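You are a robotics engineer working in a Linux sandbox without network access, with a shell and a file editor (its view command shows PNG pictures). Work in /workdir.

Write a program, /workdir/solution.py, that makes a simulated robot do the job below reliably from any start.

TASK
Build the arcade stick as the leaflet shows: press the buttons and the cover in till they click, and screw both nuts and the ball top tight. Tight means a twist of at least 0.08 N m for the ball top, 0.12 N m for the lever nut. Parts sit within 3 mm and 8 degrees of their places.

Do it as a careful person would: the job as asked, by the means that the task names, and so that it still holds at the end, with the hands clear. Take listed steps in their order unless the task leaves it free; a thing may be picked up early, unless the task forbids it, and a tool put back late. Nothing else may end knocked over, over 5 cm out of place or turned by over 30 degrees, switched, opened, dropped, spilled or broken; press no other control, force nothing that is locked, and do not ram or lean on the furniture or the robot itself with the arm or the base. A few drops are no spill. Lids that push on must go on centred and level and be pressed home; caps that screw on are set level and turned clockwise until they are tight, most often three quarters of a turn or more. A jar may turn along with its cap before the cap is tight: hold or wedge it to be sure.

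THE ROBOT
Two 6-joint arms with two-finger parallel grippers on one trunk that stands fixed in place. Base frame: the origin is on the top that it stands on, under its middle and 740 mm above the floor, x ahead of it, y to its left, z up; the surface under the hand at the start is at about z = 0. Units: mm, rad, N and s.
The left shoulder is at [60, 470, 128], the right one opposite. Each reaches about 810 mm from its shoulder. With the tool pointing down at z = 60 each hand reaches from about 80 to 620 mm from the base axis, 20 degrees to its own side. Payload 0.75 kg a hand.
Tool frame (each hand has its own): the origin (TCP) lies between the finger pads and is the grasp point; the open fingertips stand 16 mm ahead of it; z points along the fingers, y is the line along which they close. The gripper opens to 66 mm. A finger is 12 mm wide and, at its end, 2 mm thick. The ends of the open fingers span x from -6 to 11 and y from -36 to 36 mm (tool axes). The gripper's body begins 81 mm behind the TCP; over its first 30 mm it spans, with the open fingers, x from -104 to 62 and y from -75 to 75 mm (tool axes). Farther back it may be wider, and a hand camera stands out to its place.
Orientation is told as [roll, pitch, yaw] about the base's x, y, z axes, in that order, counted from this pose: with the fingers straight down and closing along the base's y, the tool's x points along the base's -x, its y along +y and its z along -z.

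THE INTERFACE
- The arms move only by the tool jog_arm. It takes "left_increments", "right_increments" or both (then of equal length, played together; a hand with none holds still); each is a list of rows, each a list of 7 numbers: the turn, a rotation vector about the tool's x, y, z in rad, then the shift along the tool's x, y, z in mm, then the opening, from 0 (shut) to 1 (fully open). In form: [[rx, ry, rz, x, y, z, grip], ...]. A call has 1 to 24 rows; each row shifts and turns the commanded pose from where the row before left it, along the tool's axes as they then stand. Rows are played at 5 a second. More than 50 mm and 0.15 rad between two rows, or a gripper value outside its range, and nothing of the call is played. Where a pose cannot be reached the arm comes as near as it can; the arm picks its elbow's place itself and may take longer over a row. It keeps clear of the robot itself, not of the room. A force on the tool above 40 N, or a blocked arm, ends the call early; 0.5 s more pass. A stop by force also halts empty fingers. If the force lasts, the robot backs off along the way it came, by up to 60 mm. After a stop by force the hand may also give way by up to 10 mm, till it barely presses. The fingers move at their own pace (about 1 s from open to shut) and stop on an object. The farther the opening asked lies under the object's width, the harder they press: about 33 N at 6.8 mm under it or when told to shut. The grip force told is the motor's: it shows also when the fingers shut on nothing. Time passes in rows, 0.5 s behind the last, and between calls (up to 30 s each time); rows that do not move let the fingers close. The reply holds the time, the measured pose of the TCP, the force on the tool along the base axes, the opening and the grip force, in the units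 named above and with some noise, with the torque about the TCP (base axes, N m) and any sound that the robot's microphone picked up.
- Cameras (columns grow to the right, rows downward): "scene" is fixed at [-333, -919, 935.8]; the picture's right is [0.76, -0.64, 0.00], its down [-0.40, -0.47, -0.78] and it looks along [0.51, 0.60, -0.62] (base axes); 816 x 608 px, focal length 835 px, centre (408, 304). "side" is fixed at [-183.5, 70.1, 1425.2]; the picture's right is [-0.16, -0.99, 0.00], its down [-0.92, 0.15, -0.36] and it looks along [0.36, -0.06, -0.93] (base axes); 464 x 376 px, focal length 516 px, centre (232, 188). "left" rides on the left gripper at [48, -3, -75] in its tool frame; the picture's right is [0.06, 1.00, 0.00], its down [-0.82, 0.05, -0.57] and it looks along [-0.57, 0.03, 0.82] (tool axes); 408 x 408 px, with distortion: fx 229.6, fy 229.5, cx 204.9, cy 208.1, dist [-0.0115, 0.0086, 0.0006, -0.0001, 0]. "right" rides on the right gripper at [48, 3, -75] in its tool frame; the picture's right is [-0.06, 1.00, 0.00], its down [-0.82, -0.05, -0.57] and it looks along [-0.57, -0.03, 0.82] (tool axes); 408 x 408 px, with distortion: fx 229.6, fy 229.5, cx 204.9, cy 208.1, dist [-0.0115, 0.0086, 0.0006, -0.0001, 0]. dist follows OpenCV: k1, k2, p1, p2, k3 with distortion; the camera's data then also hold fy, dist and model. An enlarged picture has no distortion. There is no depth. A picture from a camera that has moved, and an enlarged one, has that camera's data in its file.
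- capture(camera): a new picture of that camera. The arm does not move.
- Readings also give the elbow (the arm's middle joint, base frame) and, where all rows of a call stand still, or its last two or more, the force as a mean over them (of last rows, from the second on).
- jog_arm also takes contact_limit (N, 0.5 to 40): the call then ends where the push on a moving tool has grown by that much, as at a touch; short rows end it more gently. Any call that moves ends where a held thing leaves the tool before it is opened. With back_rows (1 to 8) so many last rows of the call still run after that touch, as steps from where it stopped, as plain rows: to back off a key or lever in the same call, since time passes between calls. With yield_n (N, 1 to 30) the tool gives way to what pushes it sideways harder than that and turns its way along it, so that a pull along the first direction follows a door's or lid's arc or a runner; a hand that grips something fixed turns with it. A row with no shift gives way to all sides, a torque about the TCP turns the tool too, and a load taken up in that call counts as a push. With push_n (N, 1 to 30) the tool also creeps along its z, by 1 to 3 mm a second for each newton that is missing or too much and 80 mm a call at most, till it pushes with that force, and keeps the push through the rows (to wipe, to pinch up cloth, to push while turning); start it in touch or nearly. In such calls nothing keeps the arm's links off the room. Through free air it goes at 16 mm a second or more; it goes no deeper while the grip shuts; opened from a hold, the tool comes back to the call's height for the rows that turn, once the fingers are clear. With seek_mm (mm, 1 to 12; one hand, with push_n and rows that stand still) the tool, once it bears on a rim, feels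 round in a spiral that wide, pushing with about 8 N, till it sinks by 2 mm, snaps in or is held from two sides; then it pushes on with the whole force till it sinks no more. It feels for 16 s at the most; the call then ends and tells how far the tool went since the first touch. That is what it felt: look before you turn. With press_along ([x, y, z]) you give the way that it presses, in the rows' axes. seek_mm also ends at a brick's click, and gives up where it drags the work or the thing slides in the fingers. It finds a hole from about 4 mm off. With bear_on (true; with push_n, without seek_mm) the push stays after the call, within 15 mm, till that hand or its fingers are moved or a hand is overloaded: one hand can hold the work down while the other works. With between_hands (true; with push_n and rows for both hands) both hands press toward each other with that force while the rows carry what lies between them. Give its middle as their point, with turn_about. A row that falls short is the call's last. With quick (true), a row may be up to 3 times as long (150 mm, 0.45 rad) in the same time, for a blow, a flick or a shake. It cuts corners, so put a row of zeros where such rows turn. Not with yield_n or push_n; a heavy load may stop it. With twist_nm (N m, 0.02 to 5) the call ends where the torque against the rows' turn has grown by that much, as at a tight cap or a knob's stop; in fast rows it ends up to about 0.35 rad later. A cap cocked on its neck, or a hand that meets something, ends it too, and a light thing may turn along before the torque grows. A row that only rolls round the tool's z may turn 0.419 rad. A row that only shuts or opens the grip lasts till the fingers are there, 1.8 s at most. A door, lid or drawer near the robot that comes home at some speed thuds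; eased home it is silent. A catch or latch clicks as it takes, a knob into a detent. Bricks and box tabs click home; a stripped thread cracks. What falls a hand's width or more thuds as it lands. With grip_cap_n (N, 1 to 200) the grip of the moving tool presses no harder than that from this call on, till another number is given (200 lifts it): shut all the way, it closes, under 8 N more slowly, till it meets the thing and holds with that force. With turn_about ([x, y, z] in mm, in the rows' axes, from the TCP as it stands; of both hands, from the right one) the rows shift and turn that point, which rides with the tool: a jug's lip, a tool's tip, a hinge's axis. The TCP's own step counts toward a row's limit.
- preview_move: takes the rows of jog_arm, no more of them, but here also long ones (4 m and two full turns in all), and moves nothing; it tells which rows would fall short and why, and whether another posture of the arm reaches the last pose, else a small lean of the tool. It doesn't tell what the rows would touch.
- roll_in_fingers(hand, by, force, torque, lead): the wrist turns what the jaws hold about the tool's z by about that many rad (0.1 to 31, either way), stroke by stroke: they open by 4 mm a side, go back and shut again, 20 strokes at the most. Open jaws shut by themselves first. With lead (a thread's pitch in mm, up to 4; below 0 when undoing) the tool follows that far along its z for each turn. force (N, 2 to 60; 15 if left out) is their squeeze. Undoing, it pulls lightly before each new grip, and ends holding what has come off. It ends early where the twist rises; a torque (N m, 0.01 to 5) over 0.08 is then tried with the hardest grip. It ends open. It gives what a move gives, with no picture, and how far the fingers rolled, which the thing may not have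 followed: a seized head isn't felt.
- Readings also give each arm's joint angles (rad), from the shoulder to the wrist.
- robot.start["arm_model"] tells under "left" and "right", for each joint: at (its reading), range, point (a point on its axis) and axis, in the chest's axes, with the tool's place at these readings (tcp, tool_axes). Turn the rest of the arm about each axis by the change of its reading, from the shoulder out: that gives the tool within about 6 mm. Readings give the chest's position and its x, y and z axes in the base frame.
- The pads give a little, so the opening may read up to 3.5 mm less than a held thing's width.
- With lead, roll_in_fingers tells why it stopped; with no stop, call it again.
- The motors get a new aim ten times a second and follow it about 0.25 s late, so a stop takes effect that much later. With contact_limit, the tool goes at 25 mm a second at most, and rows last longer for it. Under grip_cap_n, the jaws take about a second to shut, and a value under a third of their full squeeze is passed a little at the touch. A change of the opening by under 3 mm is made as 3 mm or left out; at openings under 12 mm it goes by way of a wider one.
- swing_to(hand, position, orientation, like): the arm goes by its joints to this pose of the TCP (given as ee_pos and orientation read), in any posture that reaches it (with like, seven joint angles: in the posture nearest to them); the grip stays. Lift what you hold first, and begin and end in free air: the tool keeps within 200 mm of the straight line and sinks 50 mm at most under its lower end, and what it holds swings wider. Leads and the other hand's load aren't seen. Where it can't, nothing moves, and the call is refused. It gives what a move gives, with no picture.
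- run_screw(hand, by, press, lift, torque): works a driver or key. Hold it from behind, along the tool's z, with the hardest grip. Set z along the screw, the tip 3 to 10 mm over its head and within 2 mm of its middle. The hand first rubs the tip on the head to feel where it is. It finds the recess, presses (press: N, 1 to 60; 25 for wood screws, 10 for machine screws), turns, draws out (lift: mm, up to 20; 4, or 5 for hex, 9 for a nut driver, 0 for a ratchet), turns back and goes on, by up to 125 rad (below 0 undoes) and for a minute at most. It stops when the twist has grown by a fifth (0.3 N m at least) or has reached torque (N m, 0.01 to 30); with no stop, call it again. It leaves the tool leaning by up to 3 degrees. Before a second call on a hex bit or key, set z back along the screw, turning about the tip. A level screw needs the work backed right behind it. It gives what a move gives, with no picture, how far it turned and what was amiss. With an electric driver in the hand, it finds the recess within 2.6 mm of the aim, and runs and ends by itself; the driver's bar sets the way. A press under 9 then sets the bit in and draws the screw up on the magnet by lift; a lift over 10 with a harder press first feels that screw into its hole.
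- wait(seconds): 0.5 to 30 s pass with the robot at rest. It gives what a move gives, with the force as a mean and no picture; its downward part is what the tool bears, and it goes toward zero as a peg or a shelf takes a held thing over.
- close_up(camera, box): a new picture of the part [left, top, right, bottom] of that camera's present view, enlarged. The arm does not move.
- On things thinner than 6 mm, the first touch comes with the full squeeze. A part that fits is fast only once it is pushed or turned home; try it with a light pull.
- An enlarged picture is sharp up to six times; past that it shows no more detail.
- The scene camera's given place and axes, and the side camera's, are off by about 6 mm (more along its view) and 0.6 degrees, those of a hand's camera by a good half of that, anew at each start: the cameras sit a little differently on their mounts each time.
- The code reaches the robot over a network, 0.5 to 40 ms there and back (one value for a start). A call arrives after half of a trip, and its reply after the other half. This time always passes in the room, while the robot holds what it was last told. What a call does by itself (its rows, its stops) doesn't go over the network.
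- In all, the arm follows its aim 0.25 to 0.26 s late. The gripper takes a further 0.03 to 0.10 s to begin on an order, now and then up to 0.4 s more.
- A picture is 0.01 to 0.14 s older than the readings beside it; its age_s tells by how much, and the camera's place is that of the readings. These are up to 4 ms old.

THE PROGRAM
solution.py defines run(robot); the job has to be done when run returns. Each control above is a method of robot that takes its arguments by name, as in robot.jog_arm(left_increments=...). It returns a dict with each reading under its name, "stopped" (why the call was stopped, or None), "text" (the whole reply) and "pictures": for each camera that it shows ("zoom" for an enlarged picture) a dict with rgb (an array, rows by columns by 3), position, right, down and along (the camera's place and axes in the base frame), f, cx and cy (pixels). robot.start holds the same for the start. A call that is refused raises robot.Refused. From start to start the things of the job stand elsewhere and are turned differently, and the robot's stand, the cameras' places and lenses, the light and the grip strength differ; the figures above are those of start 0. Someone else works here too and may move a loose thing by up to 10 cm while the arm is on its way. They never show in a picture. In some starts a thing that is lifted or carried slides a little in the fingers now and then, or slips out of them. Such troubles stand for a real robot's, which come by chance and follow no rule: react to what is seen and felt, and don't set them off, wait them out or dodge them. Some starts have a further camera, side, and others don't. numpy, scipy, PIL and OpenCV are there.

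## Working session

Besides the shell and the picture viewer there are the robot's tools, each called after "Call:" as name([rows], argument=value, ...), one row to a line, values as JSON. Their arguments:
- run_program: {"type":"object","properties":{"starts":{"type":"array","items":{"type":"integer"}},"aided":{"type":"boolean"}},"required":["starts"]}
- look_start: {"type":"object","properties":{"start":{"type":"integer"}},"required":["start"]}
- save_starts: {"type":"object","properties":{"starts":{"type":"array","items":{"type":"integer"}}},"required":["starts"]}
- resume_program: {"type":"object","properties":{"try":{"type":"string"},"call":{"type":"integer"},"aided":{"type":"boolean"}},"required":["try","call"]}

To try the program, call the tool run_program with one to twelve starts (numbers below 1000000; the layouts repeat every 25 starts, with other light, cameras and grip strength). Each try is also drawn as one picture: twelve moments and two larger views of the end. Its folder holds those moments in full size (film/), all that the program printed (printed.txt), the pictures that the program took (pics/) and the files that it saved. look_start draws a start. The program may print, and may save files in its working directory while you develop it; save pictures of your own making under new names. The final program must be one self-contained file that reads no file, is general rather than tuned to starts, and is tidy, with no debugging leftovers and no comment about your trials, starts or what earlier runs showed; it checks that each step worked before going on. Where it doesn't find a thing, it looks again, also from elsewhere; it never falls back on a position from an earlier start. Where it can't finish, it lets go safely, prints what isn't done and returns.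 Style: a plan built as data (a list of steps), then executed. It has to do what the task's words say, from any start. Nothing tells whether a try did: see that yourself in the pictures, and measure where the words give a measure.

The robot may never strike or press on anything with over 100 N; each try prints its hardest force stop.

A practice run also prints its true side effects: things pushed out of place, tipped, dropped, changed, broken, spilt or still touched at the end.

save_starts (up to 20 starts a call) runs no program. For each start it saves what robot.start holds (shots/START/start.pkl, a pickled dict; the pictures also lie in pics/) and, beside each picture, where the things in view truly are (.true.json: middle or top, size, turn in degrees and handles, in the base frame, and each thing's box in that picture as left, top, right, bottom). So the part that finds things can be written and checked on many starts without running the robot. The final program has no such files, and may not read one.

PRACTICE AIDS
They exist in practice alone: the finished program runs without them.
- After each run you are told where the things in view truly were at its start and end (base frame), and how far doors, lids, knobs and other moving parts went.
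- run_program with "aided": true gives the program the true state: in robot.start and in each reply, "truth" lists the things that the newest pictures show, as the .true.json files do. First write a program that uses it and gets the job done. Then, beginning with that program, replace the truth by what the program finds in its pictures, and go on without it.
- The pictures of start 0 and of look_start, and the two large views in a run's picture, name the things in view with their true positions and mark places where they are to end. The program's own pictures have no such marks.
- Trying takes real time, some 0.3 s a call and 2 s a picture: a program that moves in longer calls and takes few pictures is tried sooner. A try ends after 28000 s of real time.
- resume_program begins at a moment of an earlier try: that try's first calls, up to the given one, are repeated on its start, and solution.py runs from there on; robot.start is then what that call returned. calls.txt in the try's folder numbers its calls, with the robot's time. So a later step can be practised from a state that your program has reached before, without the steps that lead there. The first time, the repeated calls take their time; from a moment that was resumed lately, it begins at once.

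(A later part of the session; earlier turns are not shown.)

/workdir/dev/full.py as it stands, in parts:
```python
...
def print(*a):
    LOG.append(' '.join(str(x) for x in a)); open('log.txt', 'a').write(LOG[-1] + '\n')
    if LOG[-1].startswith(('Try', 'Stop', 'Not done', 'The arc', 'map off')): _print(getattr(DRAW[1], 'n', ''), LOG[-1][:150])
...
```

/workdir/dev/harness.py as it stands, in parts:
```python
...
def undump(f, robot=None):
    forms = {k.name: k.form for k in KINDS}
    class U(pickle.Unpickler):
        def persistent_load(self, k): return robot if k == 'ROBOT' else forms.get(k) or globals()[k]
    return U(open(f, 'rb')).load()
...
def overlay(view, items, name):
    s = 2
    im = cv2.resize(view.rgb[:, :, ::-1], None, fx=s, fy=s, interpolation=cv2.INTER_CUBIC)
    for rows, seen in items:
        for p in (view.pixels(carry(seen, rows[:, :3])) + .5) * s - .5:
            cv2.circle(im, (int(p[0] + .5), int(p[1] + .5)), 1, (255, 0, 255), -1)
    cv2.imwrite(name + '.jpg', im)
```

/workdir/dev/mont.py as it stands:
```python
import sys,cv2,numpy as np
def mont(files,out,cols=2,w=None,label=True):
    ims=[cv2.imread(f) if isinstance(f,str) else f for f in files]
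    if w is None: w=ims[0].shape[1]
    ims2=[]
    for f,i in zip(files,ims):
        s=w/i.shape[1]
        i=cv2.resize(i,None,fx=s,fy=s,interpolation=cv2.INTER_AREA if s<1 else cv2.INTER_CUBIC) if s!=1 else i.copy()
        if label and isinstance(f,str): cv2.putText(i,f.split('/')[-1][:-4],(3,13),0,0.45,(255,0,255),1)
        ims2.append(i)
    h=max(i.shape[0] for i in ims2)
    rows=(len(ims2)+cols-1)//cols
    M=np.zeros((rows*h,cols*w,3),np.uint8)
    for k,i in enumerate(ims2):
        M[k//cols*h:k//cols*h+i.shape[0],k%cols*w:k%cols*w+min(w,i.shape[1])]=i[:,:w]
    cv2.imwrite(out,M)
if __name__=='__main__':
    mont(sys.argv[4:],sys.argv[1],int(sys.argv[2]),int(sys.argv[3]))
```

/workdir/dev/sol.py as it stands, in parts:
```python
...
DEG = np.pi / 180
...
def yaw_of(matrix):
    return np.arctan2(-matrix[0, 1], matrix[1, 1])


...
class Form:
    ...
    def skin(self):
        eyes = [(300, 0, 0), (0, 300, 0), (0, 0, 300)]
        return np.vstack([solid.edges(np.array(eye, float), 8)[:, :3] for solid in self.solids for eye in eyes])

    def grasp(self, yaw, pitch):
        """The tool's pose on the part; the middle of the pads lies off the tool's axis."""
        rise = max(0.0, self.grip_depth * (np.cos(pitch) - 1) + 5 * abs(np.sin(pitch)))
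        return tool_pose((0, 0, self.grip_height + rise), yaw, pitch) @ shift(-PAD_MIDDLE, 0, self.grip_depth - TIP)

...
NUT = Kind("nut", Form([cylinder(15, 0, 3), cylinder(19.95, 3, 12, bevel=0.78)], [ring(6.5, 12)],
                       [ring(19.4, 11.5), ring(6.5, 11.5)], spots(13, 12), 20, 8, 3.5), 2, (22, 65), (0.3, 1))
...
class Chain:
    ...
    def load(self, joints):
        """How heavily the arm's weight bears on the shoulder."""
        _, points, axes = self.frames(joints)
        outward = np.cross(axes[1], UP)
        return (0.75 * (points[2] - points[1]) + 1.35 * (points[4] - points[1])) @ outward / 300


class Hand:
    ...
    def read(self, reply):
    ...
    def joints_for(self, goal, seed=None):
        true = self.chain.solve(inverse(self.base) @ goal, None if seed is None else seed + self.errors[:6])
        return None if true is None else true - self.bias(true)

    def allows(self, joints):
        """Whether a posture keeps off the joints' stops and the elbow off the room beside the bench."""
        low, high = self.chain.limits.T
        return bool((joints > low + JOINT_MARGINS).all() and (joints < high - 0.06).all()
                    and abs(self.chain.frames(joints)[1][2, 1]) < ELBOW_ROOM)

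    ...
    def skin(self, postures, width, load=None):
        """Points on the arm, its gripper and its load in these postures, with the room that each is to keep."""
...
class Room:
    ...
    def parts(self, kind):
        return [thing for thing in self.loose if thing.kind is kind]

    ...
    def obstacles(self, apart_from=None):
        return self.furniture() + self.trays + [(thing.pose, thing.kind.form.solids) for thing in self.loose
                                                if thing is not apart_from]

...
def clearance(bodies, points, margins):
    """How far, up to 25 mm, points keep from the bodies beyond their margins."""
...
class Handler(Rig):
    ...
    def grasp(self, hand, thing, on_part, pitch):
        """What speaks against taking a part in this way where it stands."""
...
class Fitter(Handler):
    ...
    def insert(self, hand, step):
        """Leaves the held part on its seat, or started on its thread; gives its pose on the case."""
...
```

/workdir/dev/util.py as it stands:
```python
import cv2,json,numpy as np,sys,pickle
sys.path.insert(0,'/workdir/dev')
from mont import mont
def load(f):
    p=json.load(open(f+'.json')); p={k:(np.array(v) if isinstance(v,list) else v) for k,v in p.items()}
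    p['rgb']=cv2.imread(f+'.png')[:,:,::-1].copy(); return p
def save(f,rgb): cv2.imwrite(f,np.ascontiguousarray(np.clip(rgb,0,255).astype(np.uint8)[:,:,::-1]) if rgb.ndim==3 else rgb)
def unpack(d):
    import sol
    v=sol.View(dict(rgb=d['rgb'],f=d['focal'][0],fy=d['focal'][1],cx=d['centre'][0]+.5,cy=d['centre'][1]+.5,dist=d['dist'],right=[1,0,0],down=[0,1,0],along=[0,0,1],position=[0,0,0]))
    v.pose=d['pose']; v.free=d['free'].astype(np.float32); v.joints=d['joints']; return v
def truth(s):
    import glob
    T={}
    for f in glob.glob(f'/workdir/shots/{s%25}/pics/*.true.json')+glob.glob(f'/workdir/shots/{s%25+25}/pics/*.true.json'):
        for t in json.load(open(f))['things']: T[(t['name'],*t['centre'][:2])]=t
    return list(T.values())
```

View /workdir/runs/034_start2/film.png

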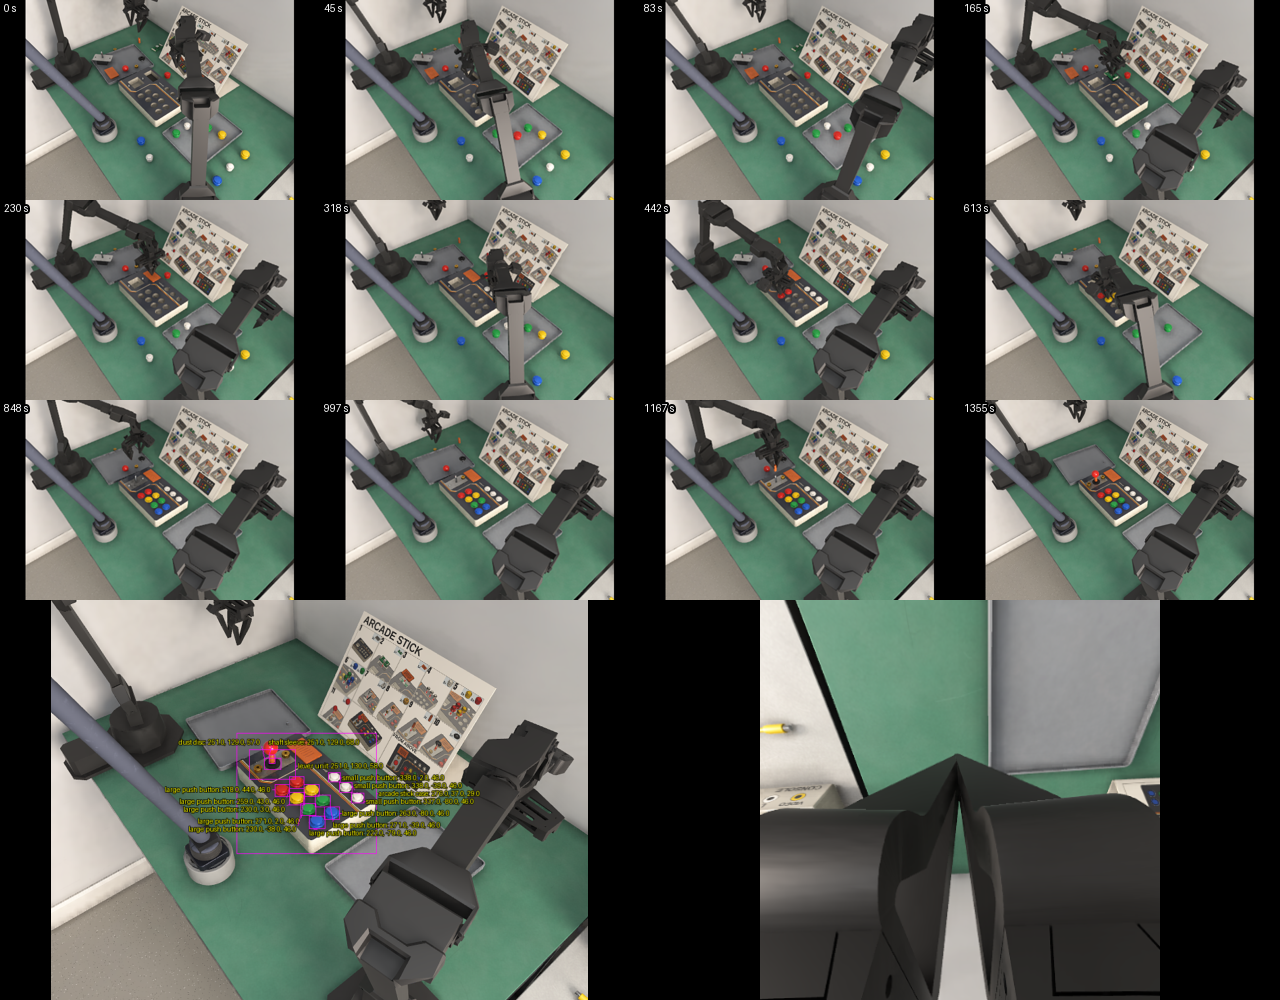

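```bash
cd /workdir; cp -r src bak/src_run034; grep -E "step|grasp|Try|push|seated|width" runs/034_start2/log.txt | cut -c1-140 | head -110
```

```text
== step 0 encoder board
83   grasp left [529.98 339.4    0.  ] 1.7 28 0.0 True
89   width 14.9 [ 0.07 -0.26 -1.2 ] [1.6, -1.2, 6.5]
120   seated [-0.81 -0.1   0.23 -0.   -0.05 -0.09] 266 389 True
[ck 120] step 0 done, 85 s real, clock 188.9
== step 1 cover
120   grasp left [203.55 304.33   4.  ] 4.27 62 12.0 True
126   width 48.7 [0.01 0.8  0.33] [0.8, -2.1, 12.6]
144   seated [ 0.9   0.07  3.78 -0.   -0.15  0.13] 194 302 True
148   push 9 [-1.45 -0.72  0.2 ] [4.0, -3.3, 17.9] 0
149   push 15 [-1.68 -0.1   0.15] [6.4, -4.2, 20.1] 0
150   push 21 [-1.58 -0.17 -0.69] [9.0, -8.6, 28.8] 1
[ck 151] step 1 done, 60 s real, clock 233.6
== step 2 white button
151   grasp right [  68.09 -218.68    0.  ] 0.6 39.7 0.0 True
158   width 25.9 [ 0.36 -0.44 -0.75] [0.1, -0.3, 5.1]
177   seated [-0.03 -0.45  2.32  0.06 -0.04  0.  ] 358 533 True
181   push 9 [0.72 1.04 1.76] [-0.3, 0.8, 15.5] 0
182   push 15 [0.63 0.84 0.66] [2.0, 5.2, 20.1] 1
[ck 183] step 2 done, 60 s real, clock 281.1
== step 3 white button
183   grasp right [ 280.39 -435.04    0.  ] 0.62 39.7 0.0 True
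189   width 26.2 [ 0.28  0.6  -0.89] [0.8, 0.4, 5.2]
209   seated [-0.39  0.18  2.38 -0.04 -0.06  0.  ] 355 533 True
213   push 9 [0.46 1.62 1.51] [0.9, 1.8, 15.8] 0
214   push 15 [0.07 1.22 0.71] [2.1, 2.6, 18.6] 1
[ck 215] step 3 done, 53 s real, clock 322.3
== step 4 white button
215   grasp right [ 280.16 -196.69    4.  ] 0.71 39.7 0.0 True
221   width 25.9 [ 0.27  0.53 -0.16] [1.2, 0.0, 8.4]
235   seated [-0.65  0.2   2.34  0.05 -0.05  0.  ] 362 534 True
239   push 9 [-0.11  0.54  1.36] [0.6, 0.6, 16.3] 0
240   push 15 [-0.3   0.33  1.26] [0.8, 1.4, 20.4] 0
241   push 21 [-0.79 -0.07  0.45] [5.3, 8.4, 27.9] 1
[ck 242] step 4 done, 49 s real, clock 359.9
== step 5 red button
242   grasp right [ 282.19 -258.92    4.  ] 0.64 45.7 0.0 True
248   width 31.7 [-0.28 -0.51 -0.79] [-1.8, -0.9, 5.5]
265   seated [-0.89 -0.02  2.5   0.03  0.03 -0.  ] 384 660 True
269   push 9 [ 0.29 -0.29  1.36] [-0.7, 0.2, 13.4] 0
270   push 15 [-0.11 -0.19  0.65] [3.0, 9.6, 20.3] 1
[ck 271] step 5 done, 53 s real, clock 400.8
== step 6 red button
271   grasp left [418.48 107.3    0.  ] 1.17 45.7 0.0 True
279   width 31.9 [ 0.39 -0.37 -0.87] [0.5, -0.7, 6.4]
294   seated [-0.02  0.31  1.88 -0.03  0.04 -0.  ] 445 662 True
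298   push 9 [-0.17  1.38  0.58] [2.7, -5.2, 17.6] 1
[ck 299] step 6 done, 53 s real, clock 445.4
== step 7 yellow button
299   grasp right [ 366.14 -435.84    0.  ] 0.6 45.7 0.0 True
307   width 31.9 [ 0.56  0.5  -1.72] [0.7, 0.3, 6.4]
328   seated [-0.66 -0.15  3.52 -0.01  0.07 -0.  ] 422 660 True
332   push 9 [-0.36 -0.98  0.48] [1.1, 2.7, 8.7] 1
[ck 333] step 7 done, 66 s real, clock 496.5
== step 8 yellow button
333   grasp right [ 361.48 -319.55    4.  ] 0.79 45.7 0.0 True
340   width 31.7 [-1.08  0.55 -0.44] [0.7, -0.2, 9.8]
423   seated [-0.42 -0.39  3.   -0.02  0.06  0.  ] 391 661 True
427   push 9 [-0.59 -2.36  0.17] [0.8, 5.9, 11.6] 1
[ck 428] step 8 done, 176 s real, clock 616.0
== step 9 green button
428   grasp right [ 345.28 -257.2     4.  ] 0.6 45.7 0.0 True
434   width 31.9 [-1.5  -0.71 -1.98] [0.5, 0.0, 9.1]
450   seated [-0.39 -0.    1.86  0.03 -0.04 -0.  ] 489 661 True
454   push 9 [-0.43 -2.01  0.38] [1.9, 5.0, 15.3] 1
[ck 455] step 9 done, 57 s real, clock 657.0
== step 10 green button
455   grasp right [ 218.47 -198.49    4.  ] 0.69 45.7 0.0 True
462   width 32.2 [-0.08 -0.02  0.73] [0.3, 0.7, 7.3]
481   seated [-0.45 -0.13  1.62  0.03  0.05 -0.  ] 472 660 True
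485   push 9 [-0.38 -0.17  1.14] [-0.9, 0.2, 14.7] 0
486   push 15 [-0.48 -0.57  0.63] [2.4, 6.7, 18.5] 1
[ck 487] step 10 done, 63 s real, clock 704.8
== step 11 blue button
487   grasp right [  85.73 -134.83    0.  ] 0.84 45.7 0.0 True
495   width 31.9 [-0.56  0.17 -0.31] [-1.0, 1.0, 10.5]
510   seated [-0.15 -0.03  1.6   0.09  0.01 -0.  ] 484 660 True
514   push 9 [-0.23  0.    1.63] [0.6, 1.9, 16.1] 0
515   push 15 [-0.82 -0.4   0.13] [4.0, 6.4, 19.6] 1
[ck 516] step 11 done, 63 s real, clock 756.5
== step 12 blue button
516   grasp right [ 203.05 -442.48    0.  ] 1.02 45.7 0.0 True
523   width 31.9 [-0.4   1.28 -1.11] [-0.1, 0.9, 8.7]
541   seated [ 0.06  0.05  1.5   0.09  0.02 -0.  ] 466 660 True
545   push 9 [ 0.16 -0.03  1.09] [2.1, 4.2, 16.7] 0
546   push 15 [-0.13 -0.43  0.29] [3.1, 5.6, 22.0] 1
[ck 547] step 12 done, 63 s real, clock 805.3
== step 13 lever unit
547   grasp left [217.49 418.91   4.  ] 3.51 21 12.0 True
555   width 8.2 [ 0.29  0.36 -0.96] [3.1, -0.5, 9.1]
571   seated [-0.26  0.11  0.13  0.01 -0.02  0.08] 205 348 True
[ck 571] step 13 done, 47 s real, clock 840.7
== step 14 nut
571   grasp left [333.9 265.8   4. ] 1.21 32 0.0 True
577   width 18.7 [ 0.03  0.58 -0.18] [-0.1, -1.4, 8.9]
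598   seated [ 0.09  0.24  4.63 -0.01  0.05 -0.  ] 177 267 True
[ck 636] step 14 done, 243 s real, clock 977.7
== step 15 nut
636   grasp left [322.68 472.71   0.  ] 25.7 32 0.0 True
Trying again: the fingers do not get round the nut
647   grasp left [323.64 471.86   1.38] 13.52 32 0.0 True
Trying again: the left hand stopped in row 1 (left hand): the force on the tool passed its limit at 40 N (the readings are from after the st
655   grasp left [323.85 472.04   0.8 ] 15.21 32 0.0 True
665   width 17.5 [-0.71 -0.16 -0.86] [-1.2, 1.5, 2.9]
684   seated [-0.37 -0.71  2.82 -0.03 -0.01  0.  ] 189 268 True
[ck 719] step 15 done, 266 s real, clock 1145.1
== step 16 sleeve
719   grasp left [480.57 450.04   0.  ] 0.52 25 0.0 True
727   width 12.2 [-0.59  0.19 -1.44] [-1.2, -1.1, 3.1]
747   seated [ 0.62  0.76 -0.11  0.07  0.02  0.  ] 169 236 True
```

```bash
cd /workdir; L=runs/034_start2/log.txt; awk '$1>=89 && $1<=120' $L | cut -c1-110 | grep -v "tipped"; echo; awk '$1>=340 && $1<=423' $L | cut -c1-110 | grep -v "  case\|in hand" | head -50; echo;  awk '$1>=636 && $1<=668' $L | cut -c1-120; grep -A200 "step 18" $L | grep -v "  case\|in hand\|tipped" | cut -c1-110
```

```text
89   width 14.9 [ 0.07 -0.26 -1.2 ] [1.6, -1.2, 6.5]
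90     in hand [ 0.06 -0.06  0.11] [ 0.01 -0.02  0.16] 192 240 w 14.9
90   held [ 3.16 -0.04 20.4 ]
94     in hand [ 0.16 -0.02 -0.13] [ 0.01 -0.   -0.04] 209 242 w 14.9
94   held [ 3.28 -0.05 20.36]
95     case [-0.2  -0.25  0.17] [ 0.04  0.03 -0.12] 179 217
97     case [0.06 0.21 0.33] [ 0.02 -0.05  0.13] 123 162
97   off [0.08 0.71 3.77]
99     case [-0.03  0.01  0.44] [ 0.03 -0.04  0.01] 121 160
99   off [0.19 0.72 3.2 ]
101     case [-0.12  0.06  0.25] [-0.01 -0.01 -0.01] 109 145
101   off [0.7  0.01 4.53]
102   down 15.33 [ 0.75 -1.3  19.16] [-1.0, 0.1, 15.6]
105     in hand [-0.98  0.1  -0.95] [8.22 0.51 0.05] 217 241 w 14.9
105   held [ 2.14  0.06 19.76]
106     case [ 0.12 -0.33  0.37] [ 0.02  0.09 -0.13] 182 226
108     case [0.09 0.27 0.07] [-0.01 -0.02  0.23] 121 172
108   off [-0.64 -0.28  4.72]
110     case [0.   0.02 0.16] [-0.01 -0.02 -0.01] 133 170
110   off [-0.09 -0.81  4.48]
112     case [0.01 0.2  0.15] [-0.01 -0.02 -0.01] 135 166
112   off [ 0.49 -0.37  4.3 ]
113   down 15.33 [ 0.16  0.01 13.27] [1.2, -1.3, 2.5]
114   down 7.67 [-0.08  0.35  5.87] [1.3, -1.7, 1.9]
115   down 0.0 [ 0.1   0.28 -0.35] [1.2, -0.8, 9.4]
119     case [-0.1  -0.39  0.33] [-0.01 -0.06 -0.02] 242 290
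120   seated [-0.81 -0.1   0.23 -0.   -0.05 -0.09] 266 389 True
120   grasp left [203.55 304.33   4.  ] 4.27 62 12.0 True

340   width 31.7 [-1.08  0.55 -0.44] [0.7, -0.2, 9.8]
341     tipped  [-0.03  1.19 -3.01] [0.84 1.5  0.  ] 292 595
341   held [ 2.54 -0.42 30.1 ]
345     tipped  [-0.76 -0.   -0.6 ] [-0.91  2.9   0.  ] 338 595
345   held [ 2.39 -0.25 30.5 ]
348   off [0.34 0.17 4.69]
349   down 11.5 [ 0.52  0.58 13.85] [-0.2, -0.7, 10.5]
350   down 6.0 [ 0.62  0.89 13.73] [-0.8, 0.2, 16.7]
353     tipped  [ 1.24  0.45 -1.27] [ 0.75 -2.3   0.  ] 295 595
353   held [ 2.23 -0.27 30.81]
356   off [0.17 0.21 4.35]
357   down 11.5 [-0.09  0.49 13.34] [-1.4, 0.1, 13.7]
358   down 6.0 [-0.09  1.19 13.03] [-0.5, -1.4, 16.3]
361     tipped  [ 0.76  0.36 -0.72] [ 0.81 -2.34  0.  ] 303 596
361   held [ 2.2  -0.22 31.02]
364   off [-0.97  1.06  4.  ]
366   off [-0.13  0.66  3.54]
367   down 11.5 [ 0.17  1.14 12.78] [-1.1, -0.5, 12.1]
368   down 6.0 [ 0.18  1.04 12.78] [-1.1, -2.8, 16.5]
371     tipped  [ 0.34  0.24 -0.19] [ 0.84 -1.57  0.  ] 322 596
371   held [ 2.44 -0.16 31.05]
374   off [1.56 0.22 5.42]
376   off [0.61 0.51 5.02]
378   off [ 0.34 -0.01  4.  ]
379   down 11.5 [ 0.59  0.96 12.96] [0.6, 0.4, 13.9]
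380   down 6.0 [ 0.68  1.66 12.75] [-0.6, -1.0, 15.8]
383     tipped  [-1.04  0.52  0.75] [ 1.68  1.41 -0.  ] 317 598
383   held [ 2.63 -0.06 31.1 ]
386   off [0.56 1.16 3.64]
388   off [0.39 0.2  3.35]
389   down 11.5 [-1.28  0.49 12.75] [-0.7, 0.5, 12.4]
390   down 6.0 [-0.59  1.5  12.64] [-1.2, -0.8, 16.8]
393     tipped  [-1.56  0.12  1.36] [ 0.58  2.66 -0.  ] 303 597
393   held [ 2.62  0.03 31.05]
396   off [0.56 0.45 3.67]
398   off [0.48 0.46 3.34]
399   down 11.5 [-0.54  0.56 12.84] [1.6, 0.4, 13.7]
400   down 6.0 [-0.15  1.27 12.31] [-0.6, -0.9, 16.9]
403     tipped  [-1.68 -0.28  1.77] [-0.48  2.08 -0.  ] 289 593
403   held [ 2.7   0.08 31.08]
406   off [0.32 0.41 3.64]
407   down 11.5 [ 0.1   0.6  13.14] [-2.1, -1.7, 12.4]
408   down 6.0 [ 0.3   1.2  13.12] [-1.5, -1.0, 17.6]
411     tipped  [-1.73 -1.55  1.98] [-3.62  2.01  0.  ] 320 595
411   held [ 2.99  0.41 30.79]
414   off [0.54 1.   4.31]
416   off [0.21 0.63 2.91]
417   down 11.5 [-0.35 -0.28  9.49] [-1.3, 0.6, 1.3]
418   down 6.0 [-0.52 -0.98  3.48] [0.4, 2.8, 1.2]
423   seated [-0.42 -0.39  3.   -0.02  0.06  0.  ] 391 661 True

636   grasp left [322.68 472.71   0.  ] 25.7 32 0.0 True
639     raw [-0.07 -0.06  2.28] 129 267
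639   found [323.66 471.87   0.59] [322.68 472.71   0.  ] 0.84
641     raw [-0.52 -0.06  1.97] 168 267
647   grasp left [323.64 471.86   1.38] 13.52 32 0.0 True
649     raw [-0.02  0.01  2.6 ] 127 267
649   found [323.8  471.71   0.66] [323.64 471.86   1.38] 0.85
651     raw [-0.04  0.33  0.33] 168 267
655   grasp left [323.85 472.04   0.8 ] 15.21 32 0.0 True
658     raw [-0.03 -0.01  2.43] 128 267
658   found [323.81 471.78   0.62] [323.85 472.04   0.8 ] 0.87
660     raw [-0.05  0.34  0.57] 161 267
665   width 17.5 [-0.71 -0.16 -0.86] [-1.2, 1.5, 2.9]
666     tipped  [ 0.54  0.04 -0.87] [-0.17 -0.98 -0.  ] 138 149
666     in hand [-0.3   0.07  0.73] [ 0.   -0.01  0.  ] 133 149 w 17.5
666   held [ 2.51  0.09 19.89]
== step 18 ball top
774   grasp left [273.56 279.69   4.  ] 0.83 47 0.0 True
777     raw [ 0.02 -0.03 -2.37] 149 154
777   found [278.89 272.13   2.95] [273.56 279.69   4.  ] 0.73
779     raw [ 0.18 -0.24 -0.52] 148 154
781   width 33.4 [-0.25 -1.28 -0.27] [-0.9, 0.1, 6.5]
782   held [ 4.12  0.24 23.87]
786   held [ 4.19  0.14 23.7 ]
789   off [-0.01 -0.08  3.14]
790   touch [-0.42  0.34  7.03] [-0.3, 1.6, 15.1]
792   turned [-0.58 -0.28  2.23] [2.7, -3.7, 4.2]
793   pulled [0.09 0.1  0.1 ] [0.9, -0.2, -15.0]
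799   seated [-0.08  0.18  6.1  -0.   -0.   -0.  ] 122 154 True
805   left 6.36 [-0.54 -0.47  0.41] [-1.8, 1.3, -0.7]
806         4.1 [ 0.45  0.39 -0.24] [0.5, 0.2, 0.8] 0.04 32.6
807   left 5.71 [ 0.1  -0.95  0.51] [-0.3, 0.7, -2.3]
808         4.1 [ 0.85  0.7  -0.01] [-0.6, -0.2, 0.8] 0.04 32.4
809   left 5.06 [-0.23 -0.59  1.01] [-0.3, 1.0, -0.1]
810         4.1 [0.18 0.18 0.24] [1.5, -2.4, -3.4] 0.03 31.7
811   left 4.41 [ 0.63 -0.93  0.77] [1.1, -1.5, -0.4]
812         4.1 [0.39 0.28 0.28] [1.5, -4.9, -0.3] 0.01 32.2
813   left 3.75 [0.08 0.36 1.06] [0.2, -1.3, 0.7]
814         4.1 [-0.49 -0.24  0.26] [0.4, -1.6, -1.0] 0.0 32.6
815   left 3.1 [-0.41  0.16  1.23] [0.0, -0.8, -0.1]
816         4.1 [0.02 0.19 0.58] [3.1, -5.0, -1.3] 0.05 32.9
817   left 2.45 [0.19 0.45 1.38] [1.0, -1.9, -0.4]
818         4.1 [-0.37 -0.21  0.85] [2.3, -2.2, -1.1] 0.02 32.6
819   left 1.79 [-0.88 -0.14  1.84] [0.0, -0.4, -0.3]
821         None [0.34 1.32 0.42] [-0.7, -0.9, -13.1] 0.04 32.6
824   twist 0.09 33.1 [243.92 129.   108.53] [0.6, -3.1, -2.8]
825   twist 0.14 33.1 [243.82 129.   108.53] [0.1, -1.7, -3.1]
826   twist 0.15 33.1 [243.72 129.   108.53] [-1.2, -1.1, -6.8]
827   twist 0.16 33.1 [243.72 129.01 108.53] [-0.4, -0.2, -6.3]
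828   twist 0.15 33.1 [243.62 129.02 108.53] [0.7, -1.1, 0.3]
829   twist 0.14 33.1 [243.61 128.99 108.55] [1.0, -2.3, -4.3]
830   twist 0.49 33.1 [243.52 129.01 108.54] [1.6, -4.0, -0.4]
[ck 832] step 18 done, 218 s real, clock 1349.2
The arcade stick is built.
```

```bash
cd /workdir && ls runs/034_start2/o06[345]* runs/034_start2/o03[4-6]*; grep -E "^\[[^]]*\] (63[7-9]|64[0-9]|65[0-5]) " runs/034_start2/trace.txt | cut -c1-120
```

```text
runs/034_start2/o0341.jpg
runs/034_start2/o0345.jpg
runs/034_start2/o0346.jpg
runs/034_start2/o0348.jpg
runs/034_start2/o0353.jpg
runs/034_start2/o0354.jpg
runs/034_start2/o0356.jpg
runs/034_start2/o0361.jpg
runs/034_start2/o0362.jpg
runs/034_start2/o0364.jpg
runs/034_start2/o0366.jpg
runs/034_start2/o0639.jpg
runs/034_start2/o0641.jpg
runs/034_start2/o0649.jpg
runs/034_start2/o0651.jpg
runs/034_start2/o0658.jpg
[2.3+2.0s c=980.7] 637 swing_to left rows=0 p=[290.0, 116.5, 109.2] F=[2.1, -3.9, 1.4] w=28.6 g=0.1 stop=None []
[0.1+3.6s c=985.0] 638 jog_arm left rows=19 p=[337.8, 472.1, 90.7] F=[4.1, -0.3, 0.9] w=65.5 g=0.1 stop=None ["left join
[0.0+0.4s c=None] 639 close_up {'camera': 'left', 'box': [84, 10, 324, 250]}
[0.3+1.4s c=987.2] 640 jog_arm left rows=7 p=[338.1, 469.9, 46.7] F=[1.3, -0.5, 2.3] w=31.7 g=0.0 stop=None ["left joint
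[0.0+0.4s c=None] 641 close_up {'camera': 'left', 'box': [84, 10, 324, 250]}
[0.1+2.1s c=989.2] 642 jog_arm left rows=7 p=[339.3, 470.5, 28.8] F=[-6.0, 1.1, 24.0] w=31.4 g=0.0 stop=None ["left join
[0.0+3.0s c=990.9] 643 jog_arm left rows=6 p=[339.5, 470.3, 28.6] F=[-8.4, 2.3, 31.9] w=31.4 g=0.1 stop=None ["left join
[0.0+2.9s c=992.6] 644 jog_arm left rows=6 p=[339.7, 470.1, 28.7] F=[-7.8, 0.9, 34.2] w=31.4 g=0.0 stop=None ["left join
[0.0+3.0s c=994.4] 645 jog_arm left rows=6 p=[340.2, 470.2, 29.0] F=[-10.2, 1.3, 26.7] w=31.2 g=0.0 stop=None ["left joi
[0.0+1.7s c=995.3] 646 jog_arm left rows=1 p=[341.7, 471.3, 29.0] F=[-9.5, 3.7, 25.7] w=38.9 g=0.1 stop=None ["left join
[0.0+2.3s c=997.2] 647 jog_arm left rows=7 p=[341.5, 472.7, 78.7] F=[-0.3, -0.5, -3.0] w=39.4 g=0.1 stop=None ["left joi
[3.4+3.7s c=1002.3] 648 jog_arm left rows=6 p=[338.2, 472.5, 92.3] F=[0.4, 1.1, -2.7] w=66.0 g=0.1 stop=None ["left join
[0.0+0.4s c=None] 649 close_up {'camera': 'left', 'box': [84, 10, 324, 250]}
[0.3+1.8s c=1004.5] 650 jog_arm left rows=7 p=[338.6, 470.9, 44.5] F=[0.8, -0.3, 2.0] w=31.9 g=0.0 stop=None ["left join
[0.0+0.4s c=None] 651 close_up {'camera': 'left', 'box': [84, 10, 324, 250]}
[0.0+2.5s c=1006.5] 652 jog_arm left rows=7 p=[339.5, 469.9, 28.7] F=[-9.3, 1.9, 38.1] w=31.7 g=0.0 stop=None ["left joi
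[0.0+1.5s c=1007.1] 653 jog_arm left rows=6 p=[339.5, 470.0, 29.4] F=[-1.5, 0.5, 9.7] w=31.9 g=0.1 stop=stopped in row 1
[0.0+2.0s c=1008.0] 654 jog_arm left rows=1 p=[339.6, 471.0, 29.6] F=[-2.4, 2.3, 5.2] w=39.6 g=0.1 stop=None ["left join
[0.0+2.2s c=1010.0] 655 jog_arm left rows=7 p=[342.0, 471.5, 82.0] F=[0.3, -0.5, -2.5] w=40.1 g=0.1 stop=None ["left joi
```

```bash
cd /workdir && python3 dev/mont.py v/a.png 3 440 runs/034_start2/o0{341,345,411,639,641,660}.jpg; ls runs/034_start2/pics | sed -n 150,175p | tr '\n' ' '; python3 -c "
import cv2;print(cv2.imread('runs/034_start2/o0341.jpg').shape)"
```

```text
156_left.png 158_left.json 158_left.png 160_left.json 160_left.png 166_left.json 166_left.png 167_zoom.json 167_zoom.png 179_zoom.json 179_zoom.png 181_zoom.json 181_zoom.png 184_zoom.json 184_zoom.png 189_zoom.json 189_zoom.png 190_right.json 190_right.png 192_right.json 192_right.png 194_right.json 194_right.png 196_right.json 196_right.png 203_right.json (816, 816, 3)
```

View /workdir/v/a.png

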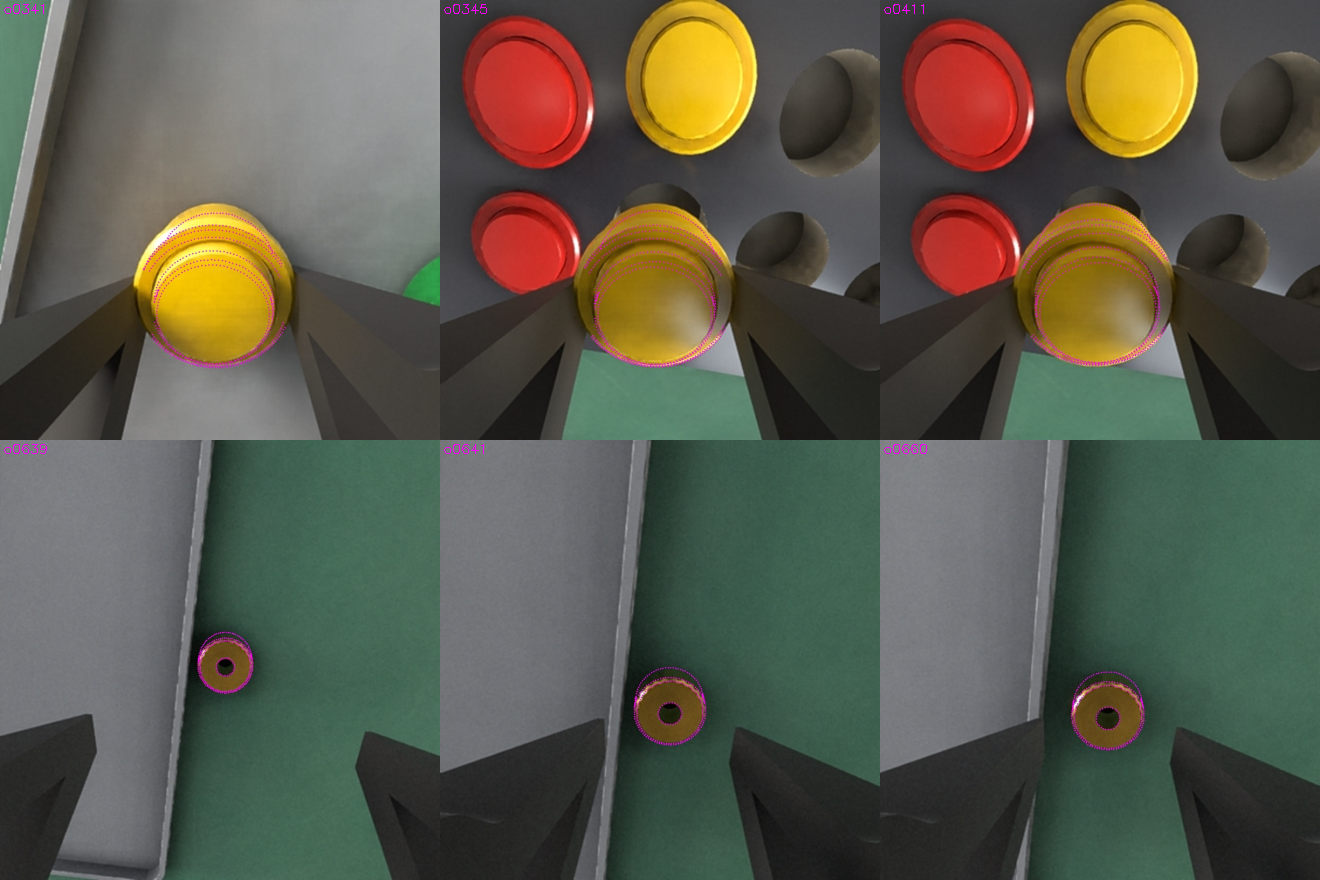

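```bash
cd /workdir && grep -o "heard[^']*" runs/034_start2/trace.txt | sort | uniq -c; grep -E "^\[[^]]*\] (82[0-9]|83[0-2]) " runs/034_start2/trace.txt | cut -c1-250 | sed 's/left joints allow a turn about the tool.s z of//' ; cat > dev/off.py <<'E'
# offline access to checkpoints and pictures of a dev run
import sys, glob, json; sys.path.insert(0, '/workdir/dev')
exec(open('/workdir/dev/sol.py').read()); exec(open('/workdir/dev/harness.py').read())
from util import load, mont
def ck(run, n): return undump(f'/workdir/runs/{run}/ck_{n}.pkl')
def pics(run): return sorted(glob.glob(f'/workdir/runs/{run}/pics/*.png'), key=lambda f: int(f.split('/')[-1].split('_')[0]))
def pic_of(run, n):
    "the picture taken at harness call n (full runs)"
    calls = [l.split('] ', 1)[1].split()[:2] for l in open(f'/workdir/runs/{run}/trace.txt')]
    ns = [int(a) for a, b in calls if b in ('capture', 'close_up')]
    fs = [f for f in pics(run) if not f.split('/')[-1].startswith('000')]
    return load(fs[len(fs) - len(ns) + ns.index(n)][:-4])
def drawn(view, items):
    overlay(view, items, '/workdir/v/_o'); return cv2.imread('/workdir/v/_o.jpg')
E
cat > dev/q1.py <<'E'
exec(open('/workdir/dev/off.py').read())
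job = ck('034_start2', 636); L = job.hands[0]; t = job.room.parts(NUT)[0]
print(job.room.walls, job.room.trays[0][0][:3, 3], yaw_of(job.room.trays[0][0]) / DEG)
for yaw in NUT.form.grip_yaws:
    on = NUT.form.grasp(yaw, 0); j = L.joints_for(t.pose @ on)
    gaps = None if j is None else [round(clearance([b], *L.skin([j], 32)), 1) for b in job.room.obstacles(t)]
    print(round(yaw / DEG), round(job.grasp(L, t, on, 0).cost, 1), j, j is not None and L.allows(j), gaps and [(i, g) for i, g in enumerate(gaps) if g < 8])
E
python3 dev/q1.py
```

```text
     12 heard: snap
[0.0+6.8s c=1335.0] 820 jog_arm left rows=12 p=[249.6, 117.9, 105.7] F=[1.3, 2.2, -0.1] w=32.6 g=33.2 stop=stopped in row 11 (left hand): the torque grew by the amount asked; the commanded pose is now the measured one ["left joints allow a turn about
[0.0+2.1s c=1335.7] 821 jog_arm left rows=1 p=[248.0, 118.2, 105.9] F=[-0.7, -0.9, -13.1] w=32.6 g=32.5 stop=None [": [3.142, -2.793]", 'stops so far: 1, the hardest at 40 N']
[0.0+2.2s c=1338.0] 822 jog_arm left rows=8 p=[248.1, 116.5, 108.8] F=[0.1, -0.6, -1.6] w=42.7 g=0.2 stop=None [": [5.76, -0.349]", 'stops so far: 1, the hardest at 40 N']
[0.0+2.0s c=1338.9] 823 jog_arm left rows=1 p=[248.0, 116.5, 109.0] F=[2.0, -2.3, -4.8] w=33.1 g=32.9 stop=None [": [5.76, -0.349]", 'stops so far: 1, the hardest at 40 N']
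[0.0+2.8s c=1339.8] 824 jog_arm left rows=2 p=[248.0, 116.6, 108.9] F=[0.6, -3.1, -2.8] w=33.1 g=32.4 stop=None [": [5.585, -0.349]", 'stops so far: 1, the hardest at 40 N']
[0.0+2.7s c=1340.8] 825 jog_arm left rows=2 p=[247.9, 116.6, 108.9] F=[0.1, -1.7, -3.1] w=33.1 g=33.9 stop=None [": [5.585, -0.349]", 'stops so far: 1, the hardest at 40 N']
[0.0+2.8s c=1341.7] 826 jog_arm left rows=2 p=[247.8, 116.6, 108.9] F=[-1.2, -1.1, -6.8] w=33.1 g=32.4 stop=None [": [5.585, -0.524]", 'stops so far: 1, the hardest at 40 N']
[0.0+2.8s c=1342.6] 827 jog_arm left rows=2 p=[247.8, 116.6, 108.9] F=[-0.4, -0.2, -6.3] w=33.1 g=32.9 stop=None [": [5.411, -0.524]", 'stops so far: 1, the hardest at 40 N']
[0.0+2.5s c=1343.5] 828 jog_arm left rows=2 p=[247.7, 116.6, 108.9] F=[0.7, -1.1, 0.3] w=33.1 g=32.7 stop=None [": [5.411, -0.524]", 'stops so far: 1, the hardest at 40 N']
[0.0+2.7s c=1344.4] 829 jog_arm left rows=2 p=[247.7, 116.6, 108.9] F=[1.0, -2.3, -4.3] w=33.1 g=32.8 stop=None [": [5.411, -0.524]", 'stops so far: 1, the hardest at 40 N']
[0.0+2.7s c=1345.3] 830 jog_arm left rows=2 p=[247.6, 116.6, 108.9] F=[1.6, -4.0, -0.4] w=33.1 g=33.1 stop=None [": [5.411, -0.698]", 'stops so far: 1, the hardest at 40 N']
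[0.0+1.7s c=1346.4] 831 jog_arm left rows=2 p=[247.7, 117.1, 109.3] F=[-0.1, -0.5, -2.4] w=43.2 g=0.0 stop=None [": [5.411, -0.698]", 'stops so far: 1, the hardest at 40 N']
[0.0+2.0s c=1349.2] 832 jog_arm left rows=11 p=[247.3, 116.6, 170.0] F=[0.8, -0.7, -3.3] w=43.2 g=0.0 stop=None [": [5.411, -0.698]", 'stops so far: 1, the hardest at 40 N']
[Prism(wide=400, deep=4000, low=0, high=2000, rounding=0, x=np.float64(890.0), y=0.0, bevel=0.0), Prism(wide=4000, deep=400, low=0, high=2000, rounding=0, x=0, y=np.float64(838.0), bevel=0.0)] [292. 350.   0.] -5.0
0 25.7 [ 0.02 -0.02  2.37 -0.05  0.75  0.04] True [(20, np.float64(0.6))]
15 inf [ 0.02 -0.02  2.37 -0.05  0.75  0.3 ] True [(20, np.float64(-1.8))]
30 inf [ 0.02 -0.02  2.37 -0.05  0.75  0.56] True [(20, np.float64(-3.4))]
45 inf [ 0.01 -0.02  2.37 -0.05  0.75  0.82] True [(20, np.float64(-3.4))]
60 inf [ 0.01 -0.03  2.37 -0.05  0.74  1.08] True [(20, np.float64(-3.4))]
75 inf [ 0.01 -0.03  2.38 -0.05  0.74  1.34] True [(20, np.float64(-1.8))]
90 inf [ 0.01 -0.03  2.38 -0.05  0.74  1.6 ] True [(20, np.float64(-0.7))]
105 inf [ 0.01 -0.03  2.38 -0.05  0.74  1.86] True [(20, np.float64(-3.3))]
120 inf [ 0.01 -0.04  2.39 -0.05  0.74  2.12] True [(20, np.float64(-3.1))]
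135 inf [ 0.01 -0.04  2.39 -0.05  0.74  2.39] True [(20, np.float64(-3.0))]
150 inf [ 0.02 -0.04  2.39 -0.05  0.74  2.65] True [(20, np.float64(-2.9))]
165 inf [ 0.02 -0.04  2.39 -0.05  0.74  2.92] True [(20, np.float64(-0.0))]
180 inf [ 0.02 -0.04  2.39 -0.05  0.74  3.18] False [(20, np.float64(0.6))]
195 inf [ 0.03 -0.04  2.39 -0.05  0.74 -2.83] True [(20, np.float64(-1.7))]
210 inf [ 0.03 -0.04  2.39 -0.05  0.74 -2.57] True [(20, np.float64(-3.5))]
225 inf [ 0.03 -0.04  2.39 -0.06  0.74 -2.3 ] True [(20, np.float64(-3.3))]
240 inf [ 0.04 -0.04  2.39 -0.06  0.74 -2.04] True [(20, np.float64(-3.3))]
255 inf [ 0.04 -0.03  2.38 -0.06  0.74 -1.78] True [(20, np.float64(-1.8))]
270 inf [ 0.04 -0.03  2.38 -0.06  0.74 -1.51] True [(20, np.float64(-1.8))]
285 inf [ 0.04 -0.03  2.38 -0.06  0.74 -1.25] True [(20, np.float64(-3.5))]
300 inf [ 0.04 -0.03  2.37 -0.06  0.74 -0.99] True [(20, np.float64(-3.6))]
315 inf [ 0.03 -0.02  2.37 -0.06  0.75 -0.73] True [(20, np.float64(-3.4))]
330 inf [ 0.03 -0.02  2.37 -0.05  0.75 -0.47] True [(20, np.float64(-2.6))]
345 inf [ 0.03 -0.02  2.37 -0.05  0.75 -0.22] True [(20, np.float64(-0.0))]
```

```bash
cd /workdir; ls; ls src dev runs | head -120; wc -l src/*.py
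```

```text
__pycache__
bak
dev
pics
runs
shots
solution.py
src
start0
v
dev:
a1.py
a2.py
a3.py
a4.py
b1.py
build.sh
d1.py
d2.py
d3.py
d4.py
dbg.py
e1.py
e2.py
e3.py
f1.py
full.py
g1.py
g2.py
h1.py
h2.py
harness.py
j1.py
j2.py
k1.py
kin0.py
m1.py
m2.py
mont.py
off.py
p1.py
q1.py
sol.py
t1.py
t2.py
t3.py
t4.py
t5.py
t6.py
t7.py
util.py
vis0.py
x1.py
x2.py
x3.py
x4.py
x5.py
x6.py
x7.py
x8.py

runs:
003_start3
004_start0
005_start5
006_start1
006_start7
006_start8
007_start1
008_start3
009_start3
010_start0
010_start1
010_start10
010_start13
010_start17
010_start2
010_start5
010_start7
011_start3
012_start3
013_start0
014_start0
015_start0
016_start0
017_start0
018_start0
019_start0
020_start0
021_start0
022_start0
023_start0
024_start0
025_start0
026_start0
027_start0
028_start0
029_start0
030_start0
031_start0
032_start0
033_start0
034_start2

src:
a_geometry.py
b_vision.py
c_parts.py
d_hand.py
e_room.py
f_bench.py
g_skills.py
h_fit.py
i_job.py
  206 src/a_geometry.py
  191 src/b_vision.py
  232 src/c_parts.py
  423 src/d_hand.py
  115 src/e_room.py
  139 src/f_bench.py
  192 src/g_skills.py
  212 src/h_fit.py
  104 src/i_job.py
 1814 total
```

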